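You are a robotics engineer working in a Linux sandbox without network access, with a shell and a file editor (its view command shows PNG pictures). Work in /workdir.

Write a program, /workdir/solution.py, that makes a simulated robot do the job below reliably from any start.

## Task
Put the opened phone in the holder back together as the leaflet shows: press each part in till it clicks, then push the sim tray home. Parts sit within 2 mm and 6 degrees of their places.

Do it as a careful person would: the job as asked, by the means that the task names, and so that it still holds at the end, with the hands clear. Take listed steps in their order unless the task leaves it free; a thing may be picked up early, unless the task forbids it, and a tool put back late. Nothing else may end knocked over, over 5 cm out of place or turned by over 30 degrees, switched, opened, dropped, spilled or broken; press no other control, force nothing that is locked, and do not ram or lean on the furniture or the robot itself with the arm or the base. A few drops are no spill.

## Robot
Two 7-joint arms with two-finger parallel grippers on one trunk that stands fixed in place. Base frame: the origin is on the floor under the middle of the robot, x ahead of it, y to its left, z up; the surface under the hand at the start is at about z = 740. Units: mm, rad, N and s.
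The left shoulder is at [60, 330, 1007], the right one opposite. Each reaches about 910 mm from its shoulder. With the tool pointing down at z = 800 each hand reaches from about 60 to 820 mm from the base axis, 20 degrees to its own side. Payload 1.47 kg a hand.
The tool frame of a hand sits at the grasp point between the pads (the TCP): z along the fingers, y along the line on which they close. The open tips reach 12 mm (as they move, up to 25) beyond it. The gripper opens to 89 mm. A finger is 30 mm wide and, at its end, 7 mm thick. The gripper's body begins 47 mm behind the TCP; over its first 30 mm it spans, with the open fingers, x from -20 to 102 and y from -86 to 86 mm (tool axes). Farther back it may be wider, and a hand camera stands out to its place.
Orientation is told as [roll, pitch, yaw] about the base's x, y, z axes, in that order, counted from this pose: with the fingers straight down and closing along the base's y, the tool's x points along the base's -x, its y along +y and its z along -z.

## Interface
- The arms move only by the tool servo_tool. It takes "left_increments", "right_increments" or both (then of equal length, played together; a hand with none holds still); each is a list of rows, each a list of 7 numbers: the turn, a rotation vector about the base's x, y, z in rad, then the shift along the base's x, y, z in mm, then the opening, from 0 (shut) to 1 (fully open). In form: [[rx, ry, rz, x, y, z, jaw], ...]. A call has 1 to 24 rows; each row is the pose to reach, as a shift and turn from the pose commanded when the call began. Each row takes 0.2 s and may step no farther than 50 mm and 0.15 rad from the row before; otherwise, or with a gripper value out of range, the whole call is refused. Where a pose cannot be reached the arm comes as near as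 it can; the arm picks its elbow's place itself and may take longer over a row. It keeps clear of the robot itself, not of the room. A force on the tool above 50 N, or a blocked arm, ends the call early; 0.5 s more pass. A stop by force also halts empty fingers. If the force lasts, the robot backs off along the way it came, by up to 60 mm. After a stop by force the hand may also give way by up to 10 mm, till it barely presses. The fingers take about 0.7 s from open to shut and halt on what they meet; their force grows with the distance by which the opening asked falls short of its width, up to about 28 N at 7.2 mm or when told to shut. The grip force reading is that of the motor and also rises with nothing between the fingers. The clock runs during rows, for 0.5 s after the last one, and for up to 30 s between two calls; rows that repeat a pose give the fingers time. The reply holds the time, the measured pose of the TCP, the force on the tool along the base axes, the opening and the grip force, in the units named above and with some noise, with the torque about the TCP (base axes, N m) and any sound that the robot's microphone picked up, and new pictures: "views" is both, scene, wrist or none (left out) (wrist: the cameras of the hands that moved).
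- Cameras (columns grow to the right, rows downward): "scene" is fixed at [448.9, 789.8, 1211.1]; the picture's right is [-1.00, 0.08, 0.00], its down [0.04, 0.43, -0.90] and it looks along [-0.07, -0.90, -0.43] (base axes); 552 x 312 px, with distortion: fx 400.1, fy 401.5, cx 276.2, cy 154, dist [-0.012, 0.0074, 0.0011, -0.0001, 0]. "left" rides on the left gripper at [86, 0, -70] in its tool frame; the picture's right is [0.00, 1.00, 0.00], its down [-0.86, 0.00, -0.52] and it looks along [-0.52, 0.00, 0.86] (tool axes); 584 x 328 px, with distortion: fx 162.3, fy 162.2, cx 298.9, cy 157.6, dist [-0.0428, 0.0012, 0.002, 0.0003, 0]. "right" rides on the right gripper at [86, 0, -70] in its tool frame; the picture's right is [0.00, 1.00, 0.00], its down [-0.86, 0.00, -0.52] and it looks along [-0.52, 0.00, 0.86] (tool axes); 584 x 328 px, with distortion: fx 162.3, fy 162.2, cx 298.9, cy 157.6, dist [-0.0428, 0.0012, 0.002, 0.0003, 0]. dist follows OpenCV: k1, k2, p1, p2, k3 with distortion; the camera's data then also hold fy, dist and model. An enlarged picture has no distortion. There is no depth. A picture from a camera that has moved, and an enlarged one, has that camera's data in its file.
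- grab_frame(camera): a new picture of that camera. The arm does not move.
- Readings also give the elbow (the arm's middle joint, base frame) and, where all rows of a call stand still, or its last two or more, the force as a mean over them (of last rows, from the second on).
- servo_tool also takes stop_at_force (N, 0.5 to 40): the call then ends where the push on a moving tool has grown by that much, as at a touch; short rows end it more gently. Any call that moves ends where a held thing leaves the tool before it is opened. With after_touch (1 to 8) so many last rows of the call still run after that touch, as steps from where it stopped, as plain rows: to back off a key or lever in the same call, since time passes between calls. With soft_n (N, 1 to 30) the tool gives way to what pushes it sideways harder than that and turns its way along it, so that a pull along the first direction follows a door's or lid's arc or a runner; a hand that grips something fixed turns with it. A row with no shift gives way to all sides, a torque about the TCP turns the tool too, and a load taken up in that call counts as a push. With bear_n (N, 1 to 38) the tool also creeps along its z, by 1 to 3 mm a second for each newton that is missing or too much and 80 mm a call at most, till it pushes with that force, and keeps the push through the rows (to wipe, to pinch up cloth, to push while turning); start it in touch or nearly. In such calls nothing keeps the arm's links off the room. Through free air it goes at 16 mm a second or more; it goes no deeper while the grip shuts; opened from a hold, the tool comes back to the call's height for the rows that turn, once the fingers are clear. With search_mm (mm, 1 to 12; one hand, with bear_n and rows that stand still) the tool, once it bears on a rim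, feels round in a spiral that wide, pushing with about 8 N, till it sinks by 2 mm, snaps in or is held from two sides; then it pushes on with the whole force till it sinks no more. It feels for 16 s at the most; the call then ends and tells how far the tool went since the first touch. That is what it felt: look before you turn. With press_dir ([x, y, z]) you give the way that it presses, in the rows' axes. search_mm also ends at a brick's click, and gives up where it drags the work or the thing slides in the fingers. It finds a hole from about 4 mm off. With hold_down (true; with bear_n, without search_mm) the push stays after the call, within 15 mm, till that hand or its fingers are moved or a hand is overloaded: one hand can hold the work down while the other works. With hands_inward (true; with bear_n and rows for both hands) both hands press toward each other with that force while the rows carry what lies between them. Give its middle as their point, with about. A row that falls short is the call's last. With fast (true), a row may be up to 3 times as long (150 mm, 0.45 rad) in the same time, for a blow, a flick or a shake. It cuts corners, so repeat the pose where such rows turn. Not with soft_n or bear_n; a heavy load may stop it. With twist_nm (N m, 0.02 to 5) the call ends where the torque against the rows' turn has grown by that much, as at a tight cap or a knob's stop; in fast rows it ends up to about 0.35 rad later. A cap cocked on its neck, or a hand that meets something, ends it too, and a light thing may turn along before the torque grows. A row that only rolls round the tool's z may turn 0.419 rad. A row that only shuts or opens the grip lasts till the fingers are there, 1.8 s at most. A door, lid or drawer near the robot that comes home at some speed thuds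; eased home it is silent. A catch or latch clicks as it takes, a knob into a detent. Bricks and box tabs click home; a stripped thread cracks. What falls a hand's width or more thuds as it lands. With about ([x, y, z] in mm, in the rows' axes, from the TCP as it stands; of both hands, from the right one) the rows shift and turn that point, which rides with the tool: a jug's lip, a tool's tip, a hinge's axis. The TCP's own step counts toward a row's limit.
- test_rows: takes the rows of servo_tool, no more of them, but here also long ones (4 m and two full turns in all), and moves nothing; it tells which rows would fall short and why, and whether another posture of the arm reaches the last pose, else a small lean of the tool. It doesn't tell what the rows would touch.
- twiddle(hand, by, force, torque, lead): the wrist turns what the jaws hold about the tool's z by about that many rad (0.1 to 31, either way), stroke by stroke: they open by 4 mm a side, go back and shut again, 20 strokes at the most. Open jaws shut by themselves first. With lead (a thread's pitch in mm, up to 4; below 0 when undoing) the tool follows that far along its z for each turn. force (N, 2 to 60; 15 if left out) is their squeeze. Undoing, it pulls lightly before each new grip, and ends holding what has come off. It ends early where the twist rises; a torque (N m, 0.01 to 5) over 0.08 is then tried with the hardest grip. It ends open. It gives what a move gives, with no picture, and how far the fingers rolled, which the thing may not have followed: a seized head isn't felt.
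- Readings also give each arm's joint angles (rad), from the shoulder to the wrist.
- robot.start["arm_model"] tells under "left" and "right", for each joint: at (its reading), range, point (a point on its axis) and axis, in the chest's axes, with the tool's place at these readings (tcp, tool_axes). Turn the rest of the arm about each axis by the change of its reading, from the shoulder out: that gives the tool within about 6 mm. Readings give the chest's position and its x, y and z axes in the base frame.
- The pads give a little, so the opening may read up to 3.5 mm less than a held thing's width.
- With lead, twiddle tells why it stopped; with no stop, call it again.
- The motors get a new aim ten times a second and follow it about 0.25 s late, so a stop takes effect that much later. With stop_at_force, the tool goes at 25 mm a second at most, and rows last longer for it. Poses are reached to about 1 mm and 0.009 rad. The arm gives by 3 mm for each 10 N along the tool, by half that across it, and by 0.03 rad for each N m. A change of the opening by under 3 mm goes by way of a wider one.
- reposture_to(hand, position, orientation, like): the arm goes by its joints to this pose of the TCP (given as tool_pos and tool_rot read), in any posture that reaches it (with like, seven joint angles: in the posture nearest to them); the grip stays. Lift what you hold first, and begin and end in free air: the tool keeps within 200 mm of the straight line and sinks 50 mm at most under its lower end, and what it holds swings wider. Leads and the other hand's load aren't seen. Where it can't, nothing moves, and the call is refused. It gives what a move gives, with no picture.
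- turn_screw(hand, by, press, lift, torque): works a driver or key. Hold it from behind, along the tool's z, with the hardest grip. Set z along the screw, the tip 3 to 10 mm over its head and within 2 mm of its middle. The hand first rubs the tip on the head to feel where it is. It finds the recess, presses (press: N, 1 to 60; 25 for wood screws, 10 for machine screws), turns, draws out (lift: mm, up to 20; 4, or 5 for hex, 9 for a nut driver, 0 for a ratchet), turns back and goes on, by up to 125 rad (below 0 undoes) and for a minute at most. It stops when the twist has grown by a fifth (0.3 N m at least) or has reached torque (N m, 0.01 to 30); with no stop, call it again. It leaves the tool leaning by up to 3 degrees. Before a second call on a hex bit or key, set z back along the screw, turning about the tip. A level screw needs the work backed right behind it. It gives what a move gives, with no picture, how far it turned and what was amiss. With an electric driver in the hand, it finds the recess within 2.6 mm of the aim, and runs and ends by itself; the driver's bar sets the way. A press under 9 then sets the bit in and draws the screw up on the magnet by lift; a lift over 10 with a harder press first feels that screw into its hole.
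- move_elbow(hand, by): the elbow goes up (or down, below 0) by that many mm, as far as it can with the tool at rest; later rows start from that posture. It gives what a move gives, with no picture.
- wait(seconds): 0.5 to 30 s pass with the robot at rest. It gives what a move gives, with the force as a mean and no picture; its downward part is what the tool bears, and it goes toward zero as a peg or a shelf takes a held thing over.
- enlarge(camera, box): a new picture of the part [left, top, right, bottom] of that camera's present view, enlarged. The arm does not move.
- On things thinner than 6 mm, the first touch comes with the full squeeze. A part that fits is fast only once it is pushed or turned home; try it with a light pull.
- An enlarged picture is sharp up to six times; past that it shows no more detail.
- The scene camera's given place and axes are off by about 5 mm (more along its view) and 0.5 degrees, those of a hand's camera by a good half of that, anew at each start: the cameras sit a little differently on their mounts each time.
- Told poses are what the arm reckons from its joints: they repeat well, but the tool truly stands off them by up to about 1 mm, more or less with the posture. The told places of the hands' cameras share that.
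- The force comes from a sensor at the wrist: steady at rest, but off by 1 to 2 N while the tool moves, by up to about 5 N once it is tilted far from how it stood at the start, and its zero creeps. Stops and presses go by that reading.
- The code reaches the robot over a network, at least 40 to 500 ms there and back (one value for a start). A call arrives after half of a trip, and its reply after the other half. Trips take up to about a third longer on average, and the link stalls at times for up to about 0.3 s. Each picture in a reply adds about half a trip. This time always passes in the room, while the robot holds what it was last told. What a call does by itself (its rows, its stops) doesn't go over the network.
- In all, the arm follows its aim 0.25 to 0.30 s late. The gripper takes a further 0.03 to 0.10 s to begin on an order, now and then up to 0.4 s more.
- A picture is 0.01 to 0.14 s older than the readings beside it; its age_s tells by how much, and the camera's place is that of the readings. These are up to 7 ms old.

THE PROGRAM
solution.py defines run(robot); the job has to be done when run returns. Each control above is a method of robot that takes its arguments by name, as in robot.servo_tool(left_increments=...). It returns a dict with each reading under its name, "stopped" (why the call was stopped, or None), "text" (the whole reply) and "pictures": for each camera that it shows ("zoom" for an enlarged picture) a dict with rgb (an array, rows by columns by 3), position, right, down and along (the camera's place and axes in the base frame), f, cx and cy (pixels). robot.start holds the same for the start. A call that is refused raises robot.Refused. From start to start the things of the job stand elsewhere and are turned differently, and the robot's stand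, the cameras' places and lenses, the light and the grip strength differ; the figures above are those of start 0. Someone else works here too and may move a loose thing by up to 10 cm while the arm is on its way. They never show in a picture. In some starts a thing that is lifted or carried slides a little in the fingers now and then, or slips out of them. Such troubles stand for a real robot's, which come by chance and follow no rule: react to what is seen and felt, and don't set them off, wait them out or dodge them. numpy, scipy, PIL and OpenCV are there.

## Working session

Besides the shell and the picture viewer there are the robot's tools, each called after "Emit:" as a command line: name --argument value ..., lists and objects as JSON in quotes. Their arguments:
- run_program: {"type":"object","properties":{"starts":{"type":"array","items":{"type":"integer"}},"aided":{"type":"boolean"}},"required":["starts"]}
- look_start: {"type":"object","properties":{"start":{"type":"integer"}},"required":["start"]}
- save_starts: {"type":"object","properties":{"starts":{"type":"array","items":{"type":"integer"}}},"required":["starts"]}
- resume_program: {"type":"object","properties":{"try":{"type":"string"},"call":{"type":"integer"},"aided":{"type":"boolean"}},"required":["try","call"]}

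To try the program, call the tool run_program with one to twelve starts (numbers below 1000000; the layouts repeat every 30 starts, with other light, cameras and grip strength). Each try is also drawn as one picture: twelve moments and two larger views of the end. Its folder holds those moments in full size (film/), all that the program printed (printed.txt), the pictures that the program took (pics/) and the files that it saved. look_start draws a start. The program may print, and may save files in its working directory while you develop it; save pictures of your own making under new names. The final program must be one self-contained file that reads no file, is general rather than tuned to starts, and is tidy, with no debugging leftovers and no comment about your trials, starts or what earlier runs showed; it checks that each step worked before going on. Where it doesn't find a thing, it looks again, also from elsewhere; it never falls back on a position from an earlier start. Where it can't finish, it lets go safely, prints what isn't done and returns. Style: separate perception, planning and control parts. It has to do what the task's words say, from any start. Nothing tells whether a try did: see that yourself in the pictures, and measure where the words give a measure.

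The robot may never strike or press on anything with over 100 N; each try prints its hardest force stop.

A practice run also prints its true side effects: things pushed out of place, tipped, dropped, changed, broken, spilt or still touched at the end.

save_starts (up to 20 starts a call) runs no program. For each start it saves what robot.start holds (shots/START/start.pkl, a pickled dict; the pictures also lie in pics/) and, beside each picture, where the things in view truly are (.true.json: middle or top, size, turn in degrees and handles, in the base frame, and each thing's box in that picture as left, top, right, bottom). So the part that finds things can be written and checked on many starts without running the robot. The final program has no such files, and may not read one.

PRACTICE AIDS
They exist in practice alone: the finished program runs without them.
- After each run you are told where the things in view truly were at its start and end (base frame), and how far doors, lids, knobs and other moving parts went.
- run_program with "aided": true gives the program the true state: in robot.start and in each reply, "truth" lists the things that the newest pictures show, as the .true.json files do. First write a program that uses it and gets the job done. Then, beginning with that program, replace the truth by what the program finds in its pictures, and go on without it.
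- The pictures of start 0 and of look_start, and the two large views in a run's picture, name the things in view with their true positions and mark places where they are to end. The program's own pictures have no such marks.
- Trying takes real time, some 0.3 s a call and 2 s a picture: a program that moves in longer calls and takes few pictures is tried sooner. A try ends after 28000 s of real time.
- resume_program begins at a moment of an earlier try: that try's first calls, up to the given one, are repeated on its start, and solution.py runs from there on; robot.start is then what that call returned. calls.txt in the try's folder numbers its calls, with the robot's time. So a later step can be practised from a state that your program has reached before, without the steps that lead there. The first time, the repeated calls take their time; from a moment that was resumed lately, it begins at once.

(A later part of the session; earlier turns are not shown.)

```bash
cd /workdir; cat src/c_models.py src/g_plan.py
```

```text
# ---------------------------------------------------------------------------------------------------------------------
# The phone, the mats and the parts
# ---------------------------------------------------------------------------------------------------------------------

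Slab = namedtuple("Slab", "u v length width corner bottom top colour")

SILVER, BLACK, WHITE, COPPER = (185, 176, 170), (50, 50, 53), (240, 235, 238), (200, 128, 98)
TEAL, SLATE, BLUE, GREY = (75, 160, 162), (70, 70, 72), (70, 140, 205), (150, 148, 152)

LOOKS = {
    "main board": [
        (0, 0, 33, 46, 1, 0, 1, (52, 100, 68)), (3.6, 11.5, 21.5, 19.1, 0, 1.1, 2.05, SILVER),
        (5.3, -11, 18.6, 20, 0, 1.1, 2.05, SILVER), (5, -9.5, 10.1, 11.1, 0, 2.15, 2.15, COPPER),
        (-13.4, 14.4, 2.55, 9.3, 0, 1.35, 1.35, SILVER), (-13.4, -12.05, 2.2, 7.35, 0, 1.35, 1.35, SILVER)],
    "large camera": [
        (0, 0, 14.9, 14.9, 0.3, 0, 3.9, SILVER), (0, 0, 12, 12, 6, 4.2, 4.9, BLACK),
        (0, 0, 4.2, 4.2, 2.1, 5.15, 5.15, SILVER), (0, 0, 3, 3, 1.5, 5.15, 5.15, BLACK)],
    "small camera": [
        (0, 0, 11.9, 11.9, 0.3, 0, 3.6, (195, 150, 75)), (0, 0, 9.6, 9.6, 4.8, 3.85, 4.5, BLACK),
        (0, 0, 3.4, 3.4, 1.7, 4.75, 4.75, SILVER), (0, 0, 2.4, 2.4, 1.2, 4.75, 4.75, BLACK)],
    "earpiece": [(0, 0, 7, 16, 0.3, 0, 3.15, BLACK), (0, 0, 3.8, 12.2, 1.9, 3.5, 3.5, COPPER)],
    "vibration motor": [(0, 0, 10, 10, 5, 0, 3, (150, 140, 140)), (0, 0, 8.1, 8.1, 4.05, 3.6, 3.6, (210, 62, 60))],
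    "charging board": [
        (0, 0, 18, 30, 1, 0, 1.1, (62, 82, 128)), (-3, 8, 8.1, 10.1, 0, 1.3, 3.1, SILVER),
        (-5.3, -4.55, 7.3, 8.7, 0.8, 1.7, 3.75, SILVER), (5.5, 0, 3.7, 9.9, 0, 1.2, 3.3, BLACK),
        (5.5, 0, 2.55, 8.4, 0, 3.4, 3.4, SILVER)],
    "loudspeaker": [
        (0, 0, 18, 20, 0.8, 0, 3.95, (62, 63, 68)), (2.4, 0, 9.2, 14.1, 1.5, 4.5, 4.5, SILVER),
        (-6.5, 0, 3.15, 14.15, 0, 4.5, 4.5, WHITE)],
    "battery": [
        (0, 0, 77.6, 57.8, 0.5, 0, 3.5, (185, 180, 180)), (36.4, 0, 4.8, 57.6, 0, 4.2, 4.2, (215, 168, 45)),
        (36, -22.1, 6, 6, 0, 4.3, 4.3, BLACK)],
    "ribbon": [
        (0, 0, 98.1, 12.1, 0, 0.1, 0.3, (195, 120, 60)), (46.7, 0, 4, 10.1, 0, 0.35, 0.35, SILVER),
        (-46.7, 0, 4, 10.1, 0, 0.35, 0.35, SILVER)],
    "shield": [
        (4, 0, 24, 44, 2, 0.6, 0.9, (66, 66, 70)), (-10.5, 13, 11, 18, 1, 0.6, 0.9, (66, 66, 70)),
        *[(u, v, 2.9, 2.9, 1.45, 1, 1, SILVER) for u in (13, -5) for v in (19.05, -19.6)]],
    "cover": [(0, 0, 158, 75, 9, 0, 3, (55, 160, 165)), (56.7, 25.5, 37.3, 18, 7, 4, 4.8, BLACK)],
    "sim tray": [
        (0, 0, 15, 27.4, 1, 0, 1.35, (85, 158, 158)), (0, 5, 8.9, 12.3, 0.5, 1.35, 1.35, WHITE),
        (0, 5, 7.1, 9, 1.2, 1.35, 1.35, (202, 157, 78))],
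    "battery bed": [
        (-13, 0, 66, 48, 0, 0, 0, SLATE), *[(-13, v, 54.1, 8.1, 0, 0.05, 0.05, (190, 205, 230)) for v in (17, -17)]],
    "left mat": [(0, 0, 200, 210, 8, 0, 4, BLUE)],
    "right mat": [(0, 0, 240, 230, 8, 0, 4, BLUE)],
}
LOOKS["phone"] = [(0, 0, 158, 75, 9, 0, 4.5, TEAL), (0, 0, 152, 70, 6, 4.5, 0, GREY), *LOOKS["battery bed"],
                  (47.5, -10.1, 35, 48, 0, 0, 2, SLATE), (47.5, -22, 16.3, 24, 0, 2.05, 2.05, SILVER)]

TABLE = 740.0       # about where the table's top is; the heights that matter are felt
PHONE_FLOOR = 30.2  # above the table
PHONE_BACK = -2.2   # the phone's underside, the walls of its pockets and its rim, above its floor
WALL = 1.8
RIM = 5.1
COVER_TOP = 6.8

# What the hands have to keep clear of, in the frame of the phone or of a mat.
HOLDER = [Slab(u, 0, length, width, corner, 0, top, None) for u, length, width, corner, top in (
    (0, 24, 164, 0, -22), (0, 198, 122, 0, -20), (-75, 18, 86, 0, 4), (75, 18, 86, 0, 4), (0, 158, 75, 9, RIM),
    (0, 152, 70, 6, WALL), (-12.5, 77, 57, 0, 0))]
PEDESTAL = 0.8   # its size, as a share of its part's
LEAFLET = 190.0  # how far beyond the phone's middle the wrist may go

# side:     the hand that works the part, and so the mat that it lies on
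# rest:     its pedestal, in the mat's frame
# seat:     its place, in the phone's frame
# symmetry: how many turns of it look alike
# grips:    the hand's yaw in its frame, the best first
# hold:     where the middle of the fingers' lower edge is when they grip it
# crown:    the point of its top that is felt and pressed
Part = namedtuple("Part", "name side rest seat symmetry grips hold crown")

PARTS = [  # in the leaflet's order
    Part("main board", "left", at(60, 55, 14.2), at(47.5, -10.1, 2.05), 1, (1, 0), (0, 0, -3), (1, 0, 2.1)),
    Part("large camera", "left", at(60, -15, 14.2), at(66, 25.5), 4, (0, 1), (0, 0, -1.2), (0, 0, 5.1)),
    Part("small camera", "left", at(60, -70, 14.2), at(46.5, 25.5), 4, (0, 1), (0, 0, -1.5), (0, 0, 4.75)),
    Part("earpiece", "left", at(0, -70, 14.2), at(71.5, -9), 2, (1, 0), (0, 0, -1.8), (-1.2, 0, 3.45)),
    Part("vibration motor", "left", at(-60, -70, 14.2), at(-65.5, 28), 0, (1, 0), (0, 0, -0.6), (0, -1.5, 3.6)),
    Part("charging board", "left", at(-60, 55, 14.2), at(-65.5, 4.5), 1, (1, 0), (0, 0, -3.5), (0, 0, 3.3)),
    Part("loudspeaker", "left", at(-60, -15, 14.2), at(-65.5, -23.2), 1, (1, 0), (0, 0, -1), (0, 0, 4.5)),
    Part("battery", "right", at(58, 68, 14.2), at(-12.5, 0), 1, (0,), (0, 0, -1.8), (0, 0, 4.2)),
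    Part("ribbon", "left", at(0, 35, 14.1, QUARTER), at(-13.4, 4.3, 4.2), 2, (0,), (0, 0, -0.6), (0, 0, 0.3)),
    Part("shield", "right", at(-30, 68, 14.2), at(47.5, -10.1, 4.8), 1, (0,), (4, 0, -3.5), (3, 0, 1)),
    Part("cover", "right", at(0, -52, 17.2), at(0, 0, 3.1), 1, (2,), (0, 0, -3), (0, 0, 3.7)),
    Part("sim tray", "right", at(-88, 72, 14.2), at(47.55, -23.8, 0.05), 1, (-1,), (0, -18, -6), (0, 0, 1.35)),
]
MOTOR, (RIBBON, SHIELD, COVER, TRAY) = PARTS[4], PARTS[-4:]
SIDE = 37.5                         # half the phone's width
MOUTH = TRAY.seat * at(0, -27.4)    # the tray with its nose at the slot

# Parts with no pocket to guide them, and how far off they may lie, in mm and in rad, when they are pressed.
UNGUIDED = {RIBBON: (2.4, 0.075), SHIELD: (2.4, 0.075), COVER: (1.4, 0.02)}


# ---------------------------------------------------------------------------------------------------------------------
# Planning
# ---------------------------------------------------------------------------------------------------------------------

FINGER = 15.0  # half the width of a finger
OPEN = 88.8    # the widest opening
LEANS = np.radians(np.arange(0, 35, 2))
PRESS_LEAN = 0.35
NEAR = 12.0    # from how far off a part is drawn into its place
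GIVE = 0.36    # how far the arm gives for each newton that it presses with
PINCH_LEANS = np.radians([48, 38, 0, -30, 56, 63])

# hand:  the hand's pose in the part's frame
# width: the part's width between the pads
# slack: how far short of that pose the fingers may come to rest, when they are to go down till they touch
Grip = namedtuple("Grip", "hand width slack")


class Trouble(Exception):
    """A step that did not work."""


class Lost(Trouble):
    """A part that a search did not find."""


class Jammed(Trouble):
    """A step that another attempt would not mend."""


def tip_depth(gap):
    """How far the fingertips reach beyond the TCP."""
    return np.interp(gap, [0, 8.1, 18.1, 35.9, 58.1, 75.8, OPEN], [24.3, 24.9, 25.1, 24.1, 21.3, 16.8, 12.2])


CORNER = np.array([0.5 - FINGER, 0, -tip_depth(0)])  # the corner of the shut fingertips that feels and presses


def hand_points(gap):
    """Points on the fingers, under the gripper's body and round the wrist."""
    section = [(x, 0) for x in range(-15, 16, 3)] + list(product((-FINGER, 0, FINGER), range(4, 45, 5)))
    fingers = [(x, side * (gap / 2 + share * (6.5 + up / 3.5)), up - tip_depth(gap))
               for x, up in section for side in (-1, 1) for share in (0.1, 0.55, 1)]
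    body = list(product(np.linspace(-102, 20, 7), np.linspace(-86, 86, 9), [47]))
    wrist = [(75 * np.cos(angle), 75 * np.sin(angle), 150) for angle in np.arange(12) * np.pi / 6]
    return np.array(fingers + body + wrist)


def box_points(shape, scale=1.0, margin=0.0, count=2):
    """A grid over the underside and the top of the box round a shape."""
    u, v = (np.linspace(-1, 1, count) * (scale * half + margin) for half in shape.half)
    return np.array(list(product(u, v, (shape.heights.min(), shape.heights.max()))))


class Relief:
    """A map, in cells of 1 mm, of how high the things stand that the hands have to keep clear of."""

    SPAN = 600

    def __init__(self, phone, mat, side, fitted, waiting):
        self.phone, self.corner = phone, phone.origin[:2] - self.SPAN
        self.map = np.full((2 * self.SPAN, 2 * self.SPAN), phone.origin[2] - PHONE_FLOOR)
        self.add(phone, HOLDER)
        self.add(mat, SHAPES[f"{side} mat"].slabs)
        for part in PARTS:
            slabs, body = SHAPES[part.name].slabs, SHAPES[part.name].body
            if part in fitted:
                self.add(phone * part.seat, slabs)
            if part.side == side:
                pedestal = body._replace(length=PEDESTAL * body.length, width=PEDESTAL * body.width, corner=0, top=0)
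                self.add(mat * part.rest, slabs if part in waiting else [pedestal])
        self.map = cv2.dilate(self.map, np.ones((3, 3)))

    def cells(self, points):
        return tuple(np.clip(np.round(points[:, :2] - self.corner).astype(int), 0, 2 * self.SPAN - 1).T)

    def add(self, frame, slabs):
        size = int(max(np.hypot(abs(s.u) + s.length / 2, abs(s.v) + s.width / 2) for s in slabs)) + 1
        points = np.mgrid[-size:size + 1, -size:size + 1, :1].reshape(3, -1).T + frame.origin
        owner = slab_at(slabs, frame.read(points)[:, :2])
        cells, tops = self.cells(points[owner >= 0]), np.array([s.top for s in slabs])[owner[owner >= 0]]
        self.map[cells] = np.maximum(self.map[cells], frame.origin[2] + tops)

    def height(self, points):
        return self.map[self.cells(np.atleast_2d(points))]

    def sighted(self, eye, point):
        """Where the line of sight through a point comes down to a thing that lies on the relief."""
        heights = self.phone.origin[2] + np.arange(15, -PHONE_FLOOR, -1)
        line = eye + np.outer((heights - eye[2]) / (point[2] - eye[2]), point - eye)
        return line[np.argmax(heights < self.height(line) + 3)]

    def hides(self, eye, points):
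        """The share of the points that something hides from the eye."""
        rays = (eye - points) / (eye - points)[:, 2:]
        return np.any([self.height(points + up * rays) > points[:, 2] + up for up in range(5, 40, 2)], axis=0).mean()

    def clearance(self, hand, gap):
        """How far the hand is above everything; a hand that would stand in the leaflet has none."""
        points = hand.place(hand_points(gap))
        beyond = self.phone.read(points)[:, 0] - LEAFLET - 0.4 * (points[:, 2] - self.phone.origin[2])
        return (points[:, 2] - self.height(points)).min() if beyond.max() < 0 else -np.inf


class Reach:
    """Which poses an arm takes at ease: the elbow up and a little bent, the wrist short of its stops."""

    TWIST = (0.2, 5.3)

    def __init__(self, start, side):
        model = start["arm_model"][side]
        shoulder, elbow, wrist = (np.array(model["point"][i]) for i in (1, 3, 5))
        self.shoulder = np.array(start["chest position"]) + shoulder @ np.array(start["chest axes"])
        self.length = np.linalg.norm(elbow - shoulder) + np.linalg.norm(wrist - elbow) - 12
        self.tool = abs((wrist - model["tcp"]) @ model["tool_axes"][2])
        self.offset = np.sqrt(np.sum((wrist - model["tcp"]) ** 2) - self.tool ** 2)
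        self.outward = 1 if side == "left" else -1

    def bearing(self, point):
        return np.arctan2(point[1] - self.shoulder[1], point[0] - self.shoulder[0])

    def twist(self, pose):
        """How far the wrist is turned from its first stop, where the camera is on the shoulder's side."""
        return wrap(self.outward * (pose.yaw - self.bearing(pose.origin)) - 2.8) + 2.8

    def yaw(self, pose):
        """The pose's yaw, counted within the turn that the wrist allows."""
        return self.bearing(pose.origin) + self.outward * self.twist(pose)

    def facing(self, point, yaw=0.0):
        """A level frame at the point, turned as nearly to the yaw as the wrist allows."""
        twist = np.clip(self.twist(at(*point, yaw)), self.TWIST[0] + 0.1, self.TWIST[1] - 0.1)
        return at(*point, self.bearing(point) + self.outward * twist)

    def allows(self, *poses):
        for pose in poses:
            x, y, z = pose.read(self.shoulder)
            span = np.hypot(z - self.tool, np.hypot(x, y) - self.offset)
            if span > self.length or not self.TWIST[0] < self.twist(pose) < self.TWIST[1]:
                return False
        return True

    def serves(self, pose):
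        """Whether the hand can come down to the pose from above."""
        return self.allows(pose, pose.raised(25))

    def nearest(self, pose):
        """The pose, moved toward the shoulder if it is out of reach, or away from it if the arm would be cramped."""
        away = turn(self.bearing(pose.origin))[:, 0]
        pose = pose.shifted(away * max(450 - (pose.origin - self.shoulder) @ away, 0))
        return next(filter(self.allows, (pose.shifted(-back * away) for back in range(0, 400, 5))), pose)

    def lean_to(self, spot, place, least=0.0):
        """The hand pose that brings a spot of the hand to a level frame, leaning outward no more than it must.

        A hand that is to lean by some least angle leans about its closing line alone.
        """
        toward = at(yaw=0 if least else self.bearing(place.origin) - place.yaw)
        for lean in np.maximum(LEANS, least):
            pose = place * toward * at(pitch=-lean) * toward.inverse() * at(*-np.array(spot))
            if self.serves(pose):
                return pose
        raise Trouble("it is out of reach")


def turns_of(part):
    """The turns after which a part looks as before."""
    count = part.symmetry or 8
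    return [at(yaw=2 * np.pi * k / count) for k in range(count)]


def offset(part, pose, place):
    """The part's pose in the frame of a place, turned as nearly like it as its symmetry allows."""
    local = place.inverse() * pose
    rest = wrap(local.yaw, 2 * np.pi / part.symmetry) if part.symmetry else 0
    return local * at(yaw=rest - local.yaw)


def lies_at(part, pose, place, distance, tilt):
    local = offset(part, pose, place)
    return np.hypot(*local.origin[:2]) < distance and abs(local.yaw) < 0.4 and local.tilt < tilt


def lined_up(part, local, tolerance):
    """Whether a part at that pose in its place's frame is fit to be pressed."""
    distance, swing = UNGUIDED.get(part, (tolerance, min(tolerance / SHAPES[part.name].radius, 0.06)))
    return np.hypot(*local.origin[:2]) < distance and abs(local.yaw) < swing


def fit_to_bed(part, local):
    """Whether a finger may bring the part home from that pose in its place's frame; else it has to be taken up again.

    Under a finger the ribbon would click in askew, and the cover would catch on the phone's rim.
    """
    return part not in (RIBBON, COVER) or lined_up(part, local, 0)


def sits(part, local):
    """Whether a part may stay at that pose in its place's frame. As it clicks it is drawn in, but not turned."""
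    return np.hypot(*local.origin[:2]) < (1.8 if part is COVER else 3) and abs(local.yaw) < 0.095


def grips_of(part):
    """The ways to take a part from its pedestal, the best first. Leaning fingers hold it near their low corner."""
    body = SHAPES[part.name].body
    leans = LEANS[LEANS > 0.5] if part is RIBBON else LEANS
    for half_turn, lean, quarters, sign in product((0, 2), leans, part.grips, (-1, 1)):
        width = body.length if quarters % 2 else body.width
        hold = at(*part.hold, (quarters + half_turn) * QUARTER)
        if part is not TRAY:
            hand = hold * at(pitch=sign * lean) * at(-sign * (FINGER - 3) * (lean > 0))
        elif half_turn == 0 and lean < 0.25:
            hand = (hold * at(-FINGER) * at(pitch=sign * lean) * at(FINGER)).raised(sign * lean * FINGER + lean * 5)
        else:
            continue
        yield Grip(hand * at(z=tip_depth(width)), width, 0)


def plan_grip(reach, part, pose, goal):
    """A grip with which the arm reaches both the part on its pedestal and the pose where it is let go."""
    for grip in grips_of(part):
        if reach.serves(pose * grip.hand) and reach.serves(goal * grip.hand):
            return grip
    raise Trouble("no grip reaches both the part and its place")


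def pinches_of(reach, relief, part, pose):
    """The ways to take a part that lies anyhow, by the low corners of the fingers; the best come first."""
    shape = SHAPES[part.name]
    body = shape.body
    thickness = body.top - body.bottom
    depth = max(thickness + 1, 3.8)
    yaws = np.arange(4) * QUARTER if part.symmetry else np.arange(8) * QUARTER / 2
    for share, lean, yaw in product((0, 0.35, -0.35, 0.65, -0.65) if part.symmetry else (0,), PINCH_LEANS, yaws):
        length, width = abs(turn(yaw)[:2, :2].T @ [body.length, body.width]) if part.symmetry else [body.width] * 2
        middle = pose * at(body.u, body.v, body.bottom + thickness / 2, yaw)
        across = middle.axes[:, 1]
        if abs(across[2]) > 0.5 or np.ptp(pose.place(shape.outline) @ across) > min(width + 1, OPEN - 9):
            continue
        ahead = np.cross(across, [0, 0, 1]) / np.hypot(*across[:2])
        axes = np.column_stack([ahead, across, np.cross(ahead, across)])
        level = Frame(middle.place([share * length / 2, 0, 0]), axes)
        corner = at(-np.sign(lean) * FINGER, 0, tip_depth(width))
        hand = level * at(z=thickness / 2 - depth) * at(pitch=lean) * corner
        slack = depth - (min(2.8, thickness - 0.7) if lean else 2.8)
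        if part is COVER and lies_at(part, pose, relief.phone, 60, 0.15) and abs(relief.phone.read(pose.origin)[1]) < 6:
            hand = hand.raised(relief.phone.origin[2] + RIM - 0.7 - hand.place(-corner.origin)[2])  # spare the phone
        opened, shut = (relief.clearance(hand, width + extra) for extra in (6, 1))
        if reach.serves(hand) and opened > -slack and shut > min(opened, 0) - 0.8:
            yield Grip(pose.inverse() * hand, width, slack)


def plan_pinches(reach, relief, part, pose, place):
    """Pinches, each with the turn of the place that it can bring the part to, or else with None."""
    pinches = list(pinches_of(reach, relief, part, pose))
    goals = [place] if part is TRAY else [place * turned for turned in turns_of(part)]
    direct = [(grip, goal) for grip in pinches for goal in goals if grip.hand.tilt < 1
              and reach.serves(goal * grip.hand) and relief.clearance(goal * grip.hand, grip.width + 2) > -7.5]
    return direct or [(grip, None) for grip in sorted(pinches, key=lambda grip: laying(part, grip.hand)[1])]


def laying(part, hand):
    """How a part, with the hand at that pose in its frame, is laid on flat ground.

    Gives the edge on which it comes down, as a frame whose x points away from the part, and how steeply it then stands.
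    """
    shape, options = SHAPES[part.name], []
    points = hand.place(hand_points(0))
    for sign in (1, -1):
        across = at(yaw=np.arctan2(-sign * hand.axes[0, 1], sign * hand.axes[1, 1]))
        hinge = across * at(across.read(shape.outline)[:, 0].max())
        for angle in np.radians(np.arange(0, 150, 3)):
            tipped = hinge * at(pitch=angle) * hinge.inverse()
            if (tipped * hand).tilt < 1.12 and tipped.place(points)[:, 2].min() > (0 if angle > 0.6 else -5):
                options.append((hinge, angle))
                break
    return min(options, key=lambda option: option[1], default=(at(), np.pi))


def free_places(relief, part, mat, near, yaw):
    """Poses on the mat where the part would lie flat with room round it, the nearest to a point and a yaw first."""
    shape, body = SHAPES[part.name], SHAPES[f"{part.side} mat"].body
    support = np.vstack([box_points(shape, 0.5, count=5), box_points(shape, 0, 8, 3)])
    room = box_points(shape, 1, 9, 15)
    spots = mat.place([(u, v, 0) for u in np.arange(20, body.length, 10) - body.length / 2
                       for v in np.arange(20, body.width, 10) - body.width / 2])
    for step in (0, 1, -1, 2, -2, 3, -3, 4):
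        for spot in sorted(spots, key=lambda spot: np.linalg.norm((spot - near)[:2])):
            place = at(*spot[:2], relief.height(spot)[0], yaw + step * QUARTER / 2)
            under, around = (relief.height(place.place(points)) - place.origin[2] for points in (support, room))
            if under.min() > -0.5 and around.max() < 0.5 and place.origin[2] > mat.origin[2] + 2:
                yield place


def ledges(mat, part):
    """Frames at the edges of the pedestals that are empty by that part's turn, with x pointing onto the pedestal."""
    for owner, quarter in product(PARTS[:PARTS.index(part) + 1], range(4)):
        if owner.side == part.side:
            yield mat * owner.rest * at(yaw=quarter * QUARTER) * at(-PEDESTAL * SHAPES[owner.name].half[quarter % 2])


def plan_laying(reach, relief, mat, part, hand, held, gap):
    """Where to put the held part down: the hand's pose then, and the pose in which the part will come to rest.

    It is laid on the mat, right side up. Where the hand cannot turn it that far, it is stood on its edge, to be
    pinched anew; that takes a ledge, for the fingers to reach down beside.
    """
    def options():
        if thickness > 2.5 and angle > np.arctan2(2 * np.linalg.norm(hinge.origin), thickness + 1) - 0.1:
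            for steep, ledge in product(QUARTER + np.array([0, 0.08, 0.16]), list(ledges(mat, part))):
                yield ledge * at(2.5), steep, QUARTER
        for place in free_places(relief, part, mat, hand.origin, relief.phone.yaw):
            yield place * hinge, angle, 0

    hinge, angle = laying(part, held.inverse())
    thickness = SHAPES[part.name].body.top - SHAPES[part.name].body.bottom
    for foot, steep, final in options():
        goal = foot * at(pitch=steep) * hinge.inverse() * held.inverse()
        place = foot * at(pitch=final) * hinge.inverse()
        if reach.serves(goal) and relief.clearance(goal, gap + 8) > (-0.5 if steep > 0.6 else -5):
            if not final or any(laying(part, grip.hand)[1] < 0.8 for grip in pinches_of(reach, relief, part, place)):
                return goal, place
    raise Trouble("there is no room to lay it down")


def shoves_along(reach, relief, shape, pose, way):
    """The pushes along a level frame's x, ever longer, for which both the fingers and the part have room."""
    points, inner = way.read(pose.place(box_points(shape, count=15))), pose.place(box_points(shape, 1, -2, 15))
    x, _, z = points[abs(points[:, 1]) < 7].T
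    step = 1.5 + max((relief.height(inner) - inner[:, 2]).max(), 0)
    for pitch in (-PRESS_LEAN, PRESS_LEAN, 0.6):
        corner = way * at(x.min() - 5, 0, z[x < x.min() + 2].max(), np.pi * (pitch < 0))
        hand, overlap = corner * at(pitch=pitch) * at(-np.sign(pitch) * FINGER, 0, tip_depth(0)), 6
        for run in range(0, 100, 5):
            shift, ahead = (run + 5) * way.axes[:, 0], inner + run * way.axes[:, 0]
            overlap = min(overlap, *(relief.clearance(end, 0) for end in (hand, hand.shifted(shift))))
            blocked = np.any(relief.height(ahead) > ahead[:, 2] + step)
            blocked |= relief.phone.read(ahead)[:, 0].max() > LEAFLET - 50
            if blocked or overlap < 0.8 or not reach.serves(hand) or not reach.serves(hand.shifted(shift)):
                break
            if run % 15 == 10:
                yield hand.raised(-overlap), shift


def plan_shoves(reach, relief, part, pose):
    """The ways to push a part to where it can be pinched, or else toward the robot: the hand's pose and the shift."""
    def merit(shove):
        pinches = len(list(islice(pinches_of(reach, relief, part, pose.shifted(shove[1])), 6)))
        return 20 * pinches - np.linalg.norm(shove[1]) / 5 if pinches else -shove[1][0] / 20 - 5

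    shape, level = SHAPES[part.name], pose.axes[:, np.argmin(abs(pose.axes[2, :2]))]
    yaws = np.arctan2(level[1], level[0]) + np.arange(0, 4, 1 if part.symmetry else 0.5) * QUARTER
    middle = pose.place(box_points(shape)).mean(0)
    ways = [list(shoves_along(reach, relief, shape, pose, at(*middle, yaw))) for yaw in yaws]
    return sorted((max(shoves, key=merit) for shoves in ways if shoves), key=merit, reverse=True)
```

```bash
cd /workdir; cat src/i_job.py src/k_run.py src/h_arm.py
```

```text
# ---------------------------------------------------------------------------------------------------------------------
# The job: finding things
# ---------------------------------------------------------------------------------------------------------------------

MISS = {}


def note(*words):
    pass


class Finder:
    """Finds things with one arm. The arms reckon places a little differently, so each keeps its own measurements."""

    def __init__(self, robot, side, progress):
        self.arm, self.progress = Arm(robot, side, progress), progress
        self.reach = self.arm.reach
        self.rest = self.reach.facing((540, 450 * self.reach.outward, TABLE + 170))
        self.phone = self.mat = None
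        self.part = None         # the part being worked on
        self.whereabouts = None  # where it was last, once it is off its pedestal
        self.held = None         # its pose in the hand's frame, while it is held
        self.overviews = {}      # the mat and the phone, as they were before each part was picked up

    @property
    def table(self):
        return TABLE if self.phone is None else self.phone.origin[2] - PHONE_FLOOR

    @property
    def shape(self):
        return SHAPES[self.part.name]

    @property
    def seat(self):
        return self.phone * self.part.seat

    @property
    def middle(self):
        return at(*(self.phone.origin + self.mat.origin)[:2] / 2, self.table)

    def relief(self):
        return Relief(self.phone, self.mat, self.arm.side, self.progress.fitted, PARTS[PARTS.index(self.part) + 1:])

    def go(self, goal, opening=None):
        """Travel clear above everything on the table."""
        load = [self.held.place(box_points(self.shape))] if self.held else []
        self.arm.travel(goal, self.table + (43 if load else 51), load, opening)

    def park(self):
        self.go(self.rest, OPEN)

    def view_from(self, point, height, yaw=0.0):
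        """Bring the open hand over a point, or as near to that as it reaches upright."""
        self.go(self.reach.nearest(self.reach.facing((point[0], point[1], self.table + height), yaw)), OPEN)

    def face(self, point, distance, yaw=0.0):
        """Point the open hand at a point, from that far above it."""
        self.go(self.reach.lean_to((0, 0, -distance), self.reach.facing(point, yaw)), OPEN)

    def touch(self, point, slack, force=2.0, yaw=0.0):
        """Lower a corner of the shut fingers onto a point whose height is known within the slack. Gives its height."""
        pose = self.reach.lean_to(CORNER, self.reach.facing(point, yaw), PRESS_LEAN)
        self.go(pose.raised(slack + 6), 0)
        self.arm.move(pose.raised(slack), pace=4, stop_at_force=4)
        if not self.arm.feel([0, 0, -2 * slack], force):
            raise Trouble("the fingers felt nothing there")
        return self.arm.pose.place(CORNER)[2]

    def survey(self, name, z, near, yaw=0.0):
        """Find the phone or a mat in wide pictures, from several places if need be."""
        centre = near
        for shift in ((-120, 0), (-120, 0), (-200, 90), (-200, -90), (0, 0), (-60, 120), (-60, -120)):
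            self.view_from(at(*centre[:2], 0, yaw).place([*shift, 0]), 230, yaw)
            match = locate(self.arm.look_around(), SHAPES[name], at(*near[:2], z), 260, np.pi, count=5)
            note("survey", name, match)
            if match.score > 0.55 and match.colour > 0.55:
                return match.pose
            centre = match.pose.origin if centre is near else near
        raise Trouble(f"the {name} is not to be seen")

    def measure_phone(self):
        """Find the phone, and from it how the camera sits on the hand."""
        arm = self.arm
        for swing in (0, 0.25, -0.25):
            rough = self.progress.phone = self.survey("phone", TABLE + PHONE_FLOOR, self.progress.phone.origin)
            views = []
            for back, height, yaw in ((95, 130, 0), (13, 90, 2.5), (13, 90, 1.0), (13, 90, -0.7)):
                self.view_from(rough.place([-back, 0, 0]), height, (yaw + swing) * self.reach.outward)
                views.append(arm.look(rough * at(-13), 52))
            seen = locate(views[-1], SHAPES["battery bed"], rough, 16, 0.06, (9, 9, 9, 1e-3, 1e-3, 0.1)).pose
            mount, phone, agreement = calibrate(views, rough, self.touch(seen.place([-30, 0, 0]), 10))
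            note("phone", phone, mount * [1, 1, 1, 1e3, 1e3, 1e3], agreement)
            if agreement > 0.75:
                arm.mount, self.phone = mount, phone
                return
        raise Trouble("the pictures of the phone do not agree")

    def marks_in_sight(self, hand, part, gap):
        """The phone's marks that are not hidden with the hand and the part at these poses in the phone's frame."""
        marks, eye = phone_with(self.progress.fitted), self.arm.eye.nudged(self.arm.mount).origin
        half = self.shape.body.length / 2, self.shape.body.width / 2
        shown = marks.only(lambda points: unhidden(hand.read(points), eye, gap, hand.inverse() * part, half))
        return shown if len(shown.points) > 0.3 * len(marks.points) and self.part is not COVER else None

    def refresh_phone(self, marks):
        """Measure the phone anew, since the arm's reckoning shifts with its posture. Tells whether it was seen."""
        view = self.arm.look_at(self.phone.place(marks.outline), 8)
        starts = [self.phone * at(u, v) for u, v in ((0, 0), (2.5, 0), (-2.5, 0), (0, 2.5), (0, -2.5))]
        match = max((fit([view], marks, start, self.phone, (3, 3, 3, 0.003, 0.003, 0.01)) for start in starts),
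                    key=lambda match: match.score)
        note("approach", self.part.name, match, view, self.phone, dict(shown=marks.outline, n=len(self.progress.fitted)), self.arm.read("joint angles")[:3])
        if match.score > 0.5:
            self.phone = match.pose.levelled()
        return match.score > 0.5

    def inspect(self, guess):
        """Look closely at the part's pedestal, and feel how high the part lies. Gives its pose, or None."""
        part = self.part
        self.face(guess.origin, 55)
        view = self.arm.look(guess, self.shape.radius + 10)
        match = locate(view, self.shape, guess, 10, 0.12 if part.symmetry else 0, (20, 20, 1, 1e-3, 1e-3, 0.5))
        note("inspect", part.name, match, view, guess)
        if not convincing(match):
            return None
        pose = view.slide(match.pose, self.touch(match.pose.place(part.crown), 4.5) - part.crown[2])
        note("felt", pose.origin[2] - self.table, "seen", match.pose.origin[2] - self.table)
        pose = fit([view], self.shape, pose, pose, LYING).pose
        self.mat = self.mat.shifted(pose.origin - guess.origin)
        return pose

    def find_on_mat(self):
        """The pose of the part on its pedestal, or None. Where it is not, the mat may have been moved."""
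        pose = self.mat and self.inspect(self.mat * self.part.rest)
        if pose is None:
            last = self.mat or self.phone.shifted([0, 240 * self.reach.outward, 0])
            seen = self.survey(f"{self.arm.side} mat", self.table, last.origin, QUARTER * self.reach.outward)
            self.mat = seen * at(yaw=wrap(seen.yaw - last.yaw, QUARTER) + last.yaw - seen.yaw)
            pose = self.inspect(self.mat * self.part.rest)
        return pose

    def face_seat(self):
        """Look down on the part's place; on that of the cover from the end with the lenses, which show how it lies."""
        self.face(self.seat.origin, 55, np.pi * (self.part is COVER))

    def find_in_phone(self, yaw):
        """The pose of the part where it lies near its place with about that yaw, or None."""
        arm, part, shape = self.arm, self.part, self.shape
        self.face_seat()
        marks = self.marks_in_sight(self.phone.inverse() * arm.pose, part.seat.raised(2), OPEN)
        if marks:
            self.refresh_phone(marks)
        guess = (self.seat * at(yaw=yaw - self.seat.yaw)).raised(1.2 if self.progress.owed > 0 else 0.2)
        view = arm.look(guess, shape.radius + NEAR)
        if part is COVER:  # its outline runs into the phone's
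            shape = LENSES
        else:
            shape = shape.only(lambda points: view.covers(self.phone.raised(RIM), (75, 35), guess.place(points)))
        match = locate(view, shape, guess, NEAR, 0.35 if part.symmetry else 0, (9, 9, 0.25, 0.1, 0.1, 0.3), 4)
        note("in phone", part.name, match, view, guess)
        return match.pose if convincing(match) else None

    def overlook(self):
        """A picture of the mat, the phone and all that lies round them."""
        self.face(self.middle.origin + [25, 0, 0], 240)
        return self.arm.look_at(self.middle.place(list(product((-150, 170), (-230, 230), [0]))))

    def outlooks(self, points, yaws):
        """The yaws for a look at the points, those with a free view first."""
        relief, eye = self.relief(), self.arm.eye.raised(55).origin
        eyes = {yaw: self.reach.facing(points.mean(0), yaw).place(eye) for yaw in yaws}
        return sorted(yaws, key=lambda yaw: max(relief.hides(eyes[yaw], points), 0.1))

    def confirm(self, shape, pose):
        """Look closely at what may be the shape, from two sides. Gives its pose, or None if it is something else."""
        if pose.tilt > 0.5:
            yaws = np.arctan2(*-pose.axes[1::-1, 2]) + np.array([-0.7, 0.7, 0])
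        else:
            yaws = np.array([0, 1.4, 2.3, 3.2, 4.1]) * self.reach.outward
        views = []
        for yaw in self.outlooks(pose.place(shape.outline), yaws)[:2]:
            self.face([*pose.origin[:2], max(pose.origin[2], self.table + 8)], 55, yaw)
            views.append(self.arm.look(at(*pose.origin), shape.radius + 14))
            starts = [pose, *search(views[-1], shape, pose, 14, 0.2, 2)]
            match = refit(views[-1:], shape, starts, (8, 5, 3, 3))
            note("confirm", self.part.name, match, views[-1], pose, dict(under=shape is not self.shape))
            if not convincing(match):
                return None
            pose, first = match.pose, pose
        match = refit(views, shape, [crossing(views, first, pose)], (8, 5, 3, 3))
        note("* both", self.part.name, match, match.pose.origin[2] - self.table, np.degrees(match.pose.tilt))
        return match.pose if match.score > 0.5 and match.colour > (0.62 if match.pose.tilt < 0.9 else 0.2) else None

    def identify(self, point, pair):
        """The pose of the part if it lies near the point, on its top, its back or its side; else None.

        An empty pocket looks much like a part's back, so that counts only where a pair of overviews shows a change.
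        """
        for yaw in self.outlooks(point + box_points(self.shape, 0, 5), np.array([0, 2.1, 4.2]) * self.reach.outward):
            self.face([*point[:2], max(point[2], self.table + 8)], 55 + self.shape.radius / 2, yaw)
            view, scores = self.arm.look(at(*point), self.shape.radius + 18), [0]
            for shape, side in ((self.shape, at()), (self.shape.underside(), OVER)):
                match = recognise(view, shape, point)
                note("suspect", self.part.name, match, view, np.degrees(match.pose.tilt), dict(under=side is OVER, point=point))
                pose = match.score > 0.68 and convincing(match) and self.confirm(shape, match.pose)
                if pose and (side is not OVER or not pair or has_changed(pair, pose.place(shape.spots))):
                    return pose * side
                scores.append(match.score * (match.colour > 0.1 and not pose))
            if max(scores) < 0.5:
                break
        return None

    def suspects(self, point, pair):
        """Where the part may have got to: first where something has changed, then where something stands out."""
        def spots(earlier, view, plane, radius, covered):
            def wanted(points):
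                hidden = np.any([view.covers(frame, half, points) for frame, half in covered], axis=0)
                return ~hidden & (self.phone.read(points)[..., 0] < LEAFLET - 40)

            found = blots(view, earlier, self.shape, plane.raised(9), radius, wanted)
            return [self.relief().sighted(view.camera.origin, spot) for spot in islice(found, 2)]

        def pedestals(parts):
            return [(self.mat * part.rest, SHAPES[part.name].half + 3) for part in parts if part.side == self.arm.side]

        index, phone = PARTS.index(self.part), (self.phone.raised(RIM), (84, 40))
        if pair:
            known = pedestals([self.part]) if index in self.overviews else [phone, *pedestals(PARTS[:index + 1])]
            yield from spots(*pair, self.middle, 300, known)
        for spot in (point, (self.mat * self.part.rest).origin):
            yield [*spot[:2], self.relief().height(spot)[0] + 2]
        bolts = [(self.phone * at(0, v, -20), (8, 8)) for v in (-72, 72)]
        for yaw in (QUARTER * self.reach.outward, 0):
            self.face([*point[:2], self.table], 260, yaw)
            view = self.arm.look(at(*point[:2], self.table), 200)
            note("hunt", self.part.name, view)
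            known = [phone, *bolts, *pedestals(PARTS[index + 1:])]
            yield from spots(None, view, at(*point[:2], self.table), 200, known)

    def hunt(self, point):
        """The pose of the part, which was last known to be at a point."""
        pair, tried = None, []
        if self.overviews:
            pair = self.overviews.get(PARTS.index(self.part), self.overviews[min(self.overviews)]), self.overlook()
            note("hunt", self.part.name, pair[1])
            seen = locate(pair[1], SHAPES[f"{self.arm.side} mat"], self.mat, 110, 0.6)
            note("mat", seen, self.mat)
            if convincing(seen) and np.hypot(*(seen.pose.origin - self.mat.origin)[:2]) > 4:
                self.mat = seen.pose
        for spot in map(np.array, self.suspects(point, pair)):
            if all(np.linalg.norm((spot - other)[:2]) > 6 for other in tried):
                tried.append(spot)
                pose = self.identify(spot, pair)
                if pose:
                    return pose
        raise Lost("it is nowhere to be seen")

    def see_in_hand(self, grip):
        """See how the part sits between the fingers. It may have slid down in them."""
        if not self.arm.holds(grip.width):
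            raise Trouble("it left the fingers")
        guess = self.arm.pose * self.held
        view = self.arm.look(guess, self.shape.radius + 6)
        along = 1.5 - abs(self.held.axes[1, :2])
        firm, slid = (locate(view, self.shape, guess, 5, 0, (*along * give, 0.7 * give, 0.1, 0.1, 0.02))
                      for give in (1, 4))
        match = slid if slid.score > firm.score + 0.08 else firm
        note("in hand", self.part.name, match, view, guess, "slid" * (match is slid))
        if match.score > 0.5:
            self.held = self.arm.pose.inverse() * match.pose


def assemble(hands):
    for hand in hands.values():
        with suppress(Trouble):
            hand.arm.unwind(hand.rest)
        hand.park()
    working = None
    for side, part in [(side, None) for side in hands] + [(part.side, part) for part in PARTS]:
        if working and working is not hands[side]:
            working.park()
        working = hands[side]
        if part:
            working.fit(part)
        else:
            working.measure_phone()


def run(robot):
    progress = Progress()
    hands = {side: Fitter(robot, side, progress) for side in ("right", "left")}
    try:
        assemble(hands)
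        print("The phone is back together.")
    except Trouble as trouble:
        undone = [part.name for part in PARTS if part not in progress.fitted]
        print(f"Stopped at the {undone[0]}: {trouble}. Not done: {', '.join(undone)}.")
    for hand in hands.values():
        with suppress(Trouble):
            hand.let_go()
            hand.park()


# ---------------------------------------------------------------------------------------------------------------------
# Control
# ---------------------------------------------------------------------------------------------------------------------

class Progress:
    """What both hands know: roughly where the phone is, what is in it, and how many clicks are still to be heard."""

    def __init__(self):
        self.phone, self.fitted = at(560, 0), []
        self.owed = self.pops = 0

    def hear(self, reply):
        sounds = " ".join(line for line in reply.get("text", "").splitlines() if line.startswith("heard"))
        if sounds:
            note("   !", sounds)
        self.pops += sounds.count("pop")
        self.owed += sounds.count("pop") - sounds.count("snap") - sounds.count("click")


class Arm:
    """One arm with its gripper and camera."""

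    def __init__(self, robot, side, progress):
        self.robot, self.side, self.progress = robot, side, progress
        self.reach = Reach(robot.start, side)
        self.take(robot.start)
        self.aim, self.opening = self.pose, self.gap
        self.lens = View(robot.start["pictures"][side])
        self.eye, self.pictures = self.pose.inverse() * self.lens.told, 1
        self.mount, self.white = np.zeros(6), white_of(self.lens)

    def order(self, control, **arguments):
        try:
            reply = control(**arguments)
        except self.robot.Refused as refusal:
            raise Trouble(f"the robot refused a move ({refusal})")
        self.progress.hear(reply)
        return reply

    def take(self, reply):
        self.reply = reply
        self.pose = at(*self.read("tool_pos"), *self.read("tool_rot")[::-1])

    def read(self, name):
        return np.array(self.reply[f"{self.side}_{name}"], float)

    @property
    def gap(self):
        return float(self.read("finger_gap"))

    @property
    def grips(self):
        return self.read("grip_force") > 1.5 and self.gap > 3

    def holds(self, width):
        return self.grips and -2.5 < self.gap - width < 1.5

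    def is_at(self, pose, distance):
        miss = pose.step_to(self.pose)
        return np.linalg.norm(miss[:3]) < distance and np.linalg.norm(miss[3:]) < 0.015 + distance / 150

    def play(self, poses, openings=None, **options):
        """Send poses as the rows of one call. Tells whether something stopped the hand."""
        rows = [[*Rotation.from_matrix(pose.axes @ self.aim.axes.T).as_rotvec().tolist(),
                 *(pose.origin - self.aim.origin).tolist(), float(opening / OPEN)]
                for pose, opening in zip(poses, openings or [self.opening] * len(poses))]
        self.take(self.order(self.robot.servo_tool, **{f"{self.side}_increments": rows}, **options))
        stopped = self.reply["stopped"]
        if stopped and "stop_at_force" not in options or not stopped and not self.is_at(poses[-1], 8):
            note("   !", stopped, poses[-1].step_to(self.pose), self.gap, self.read("joint angles"))
        self.aim = poses[-1] if not stopped and self.is_at(poses[-1], 8) else self.pose
        if stopped and "left the tool" in stopped:
            raise Trouble("it left the fingers")
        return bool(stopped)

    def unwind(self, pose):
        """Go to a pose in free air by the joints, into the plain posture with the elbow up."""
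        reach = self.reach
        like = [-reach.outward * reach.bearing(pose.origin), 0.4, 0, 1.9, 0, 1, reach.twist(pose) - np.pi]
        self.take(self.order(self.robot.reposture_to, hand=self.side, position=pose.origin.tolist(),
                             orientation=Rotation.from_matrix(pose.axes).as_euler("xyz").tolist(),
                             like=[float(angle) for angle in like]))
        self.aim = self.pose

    def path(self, start, goal, pace):
        """Poses from start to goal, at most `pace` mm apart, turning the way that the wrist allows."""
        def numbers(pose):
            lean = Rotation.from_matrix(pose.axes @ turn(-pose.yaw)).as_rotvec()
            return np.array([*pose.origin, self.reach.yaw(pose), *lean])

        first, last = numbers(start), numbers(goal)
        shift, swing, tilt = (np.linalg.norm(change) for change in np.split(last - first, [3, 4]))
        steps = np.linspace(first, last, int(max(shift / pace, (swing + tilt) / 0.13)) + 2)[1:]
        return [Frame(step[:3], Rotation.from_rotvec(step[4:]).as_matrix() @ turn(step[3])) for step in steps]

    def move(self, *goals, pace=40, opening=None, rest=1, **options):
        """Go through the goals in straight lines, as far as the arm follows. Tells whether something stopped it."""
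        if opening is not None:
            self.opening = float(np.clip(opening, 0, OPEN))
        poses = [pose for start, goal in zip((self.aim, *goals), goals) for pose in self.path(start, goal, pace)]
        poses += poses[-1:] * rest
        for rows in np.array_split(poses, (len(poses) - 1) // 22 + 1):
            stopped = self.play(list(rows), **options)
            if self.aim is not rows[-1]:
                break
        return stopped

    def travel(self, goal, floor, load, opening=None):
        """Go up till the hand and the points of its load are above the floor, then across, and down to the goal."""
        def clear(pose):
            return pose.raised(max(floor - pose.place(points)[:, 2].min(), 0))

        def glide(*goals, **options):
            if self.move(*goals, pace=pace, **options):
                raise Trouble("the hand met something on its way")

        points, pace = np.vstack([hand_points(0), *load]), 20 if load else 30
        if opening not in (None, self.opening) and not self.is_at(clear(self.pose), 5):
            glide(clear(self.aim), rest=0)
        glide(*map(clear, [self.aim, *self.path(self.aim, goal, pace - 1)]), opening=opening)
        if not self.is_at(clear(goal), 6) or not load and abs(self.read("joint angles")[0]) > 2.2:
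            note("* unwinding", self.read("joint angles"), clear(goal).step_to(self.pose))
            glide(clear(self.aim).raised(40))
            try:
                self.unwind(clear(goal).raised(40))
            except Trouble:
                glide(clear(goal).raised(40))
        for _ in range(3):
            if self.is_at(goal, 1):
                return
            if not self.is_at(self.aim, 1):
                self.aim = self.pose
            glide(goal, **{"stop_at_force": 7} if goal.origin[2] < clear(goal).origin[2] - 12 else {})
        if not self.is_at(goal, 3):
            raise Trouble("the arm does not get there")

    def ease_fingers(self, opening):
        """Move the fingers slowly: shut at speed, they tip a thin part over."""
        openings = [*np.linspace(self.opening, opening, 13)[1:], opening, opening]
        self.opening = opening
        self.play([self.aim] * len(openings), openings)

    def feel(self, shift, force=2.0, pace=0.8):
        """Creep by the shift till the push has grown by the force. Tells whether it did."""
        return self.move(self.aim.shifted(shift), pace=pace, rest=0, stop_at_force=force)

    def settle(self, goal, tolerance, hop=(0, 0, 3)):
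        """The arm lands with some scatter: hop off and land again till it is within the tolerances of the goal."""
        aim = goal
        for _ in range(8):
            miss = self.pose.origin - goal.origin
            if np.all(abs(miss) <= tolerance):
                break
            aim = aim.shifted(-0.3 * miss)
            if self.move(aim.shifted(hop), aim, pace=4, stop_at_force=4):
                break

    def view(self, picture):
        """The camera's told place is steadier than the hand's, so each picture also tells where the hand is."""
        view = View(picture, self.mount, self.white)
        self.pictures += 1
        self.eye = self.eye.nudged(self.eye.step_to(self.pose.inverse() * view.told) / self.pictures)
        self.pose = view.told * self.eye.inverse()
        return view

    def look_around(self):
        return self.view(self.order(self.robot.grab_frame, camera=self.side)["pictures"][self.side])

    def look(self, pose, radius):
        """An enlarged picture of what lies within the radius of a pose."""
        return self.look_at(pose.place([radius * turn(angle)[:, 0] for angle in np.arange(8) * np.pi / 4]))

    def look_at(self, points, margin=0):
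        """An enlarged picture of some points."""
        pixels = self.lens.project(points, (self.pose * self.eye).nudged(self.mount))
        size = self.lens.size * np.clip(((np.ptp(pixels, axis=0) + 2 * margin) / self.lens.size).max(), 1 / 6, 1)
        corner = np.clip((pixels.min(0) + pixels.max(0) - size) / 2, 0, self.lens.size - size)
        box = [*corner.tolist(), *(corner + size).tolist()]
        return self.view(self.order(self.robot.enlarge, camera=self.side, box=box)["pictures"]["zoom"])
```

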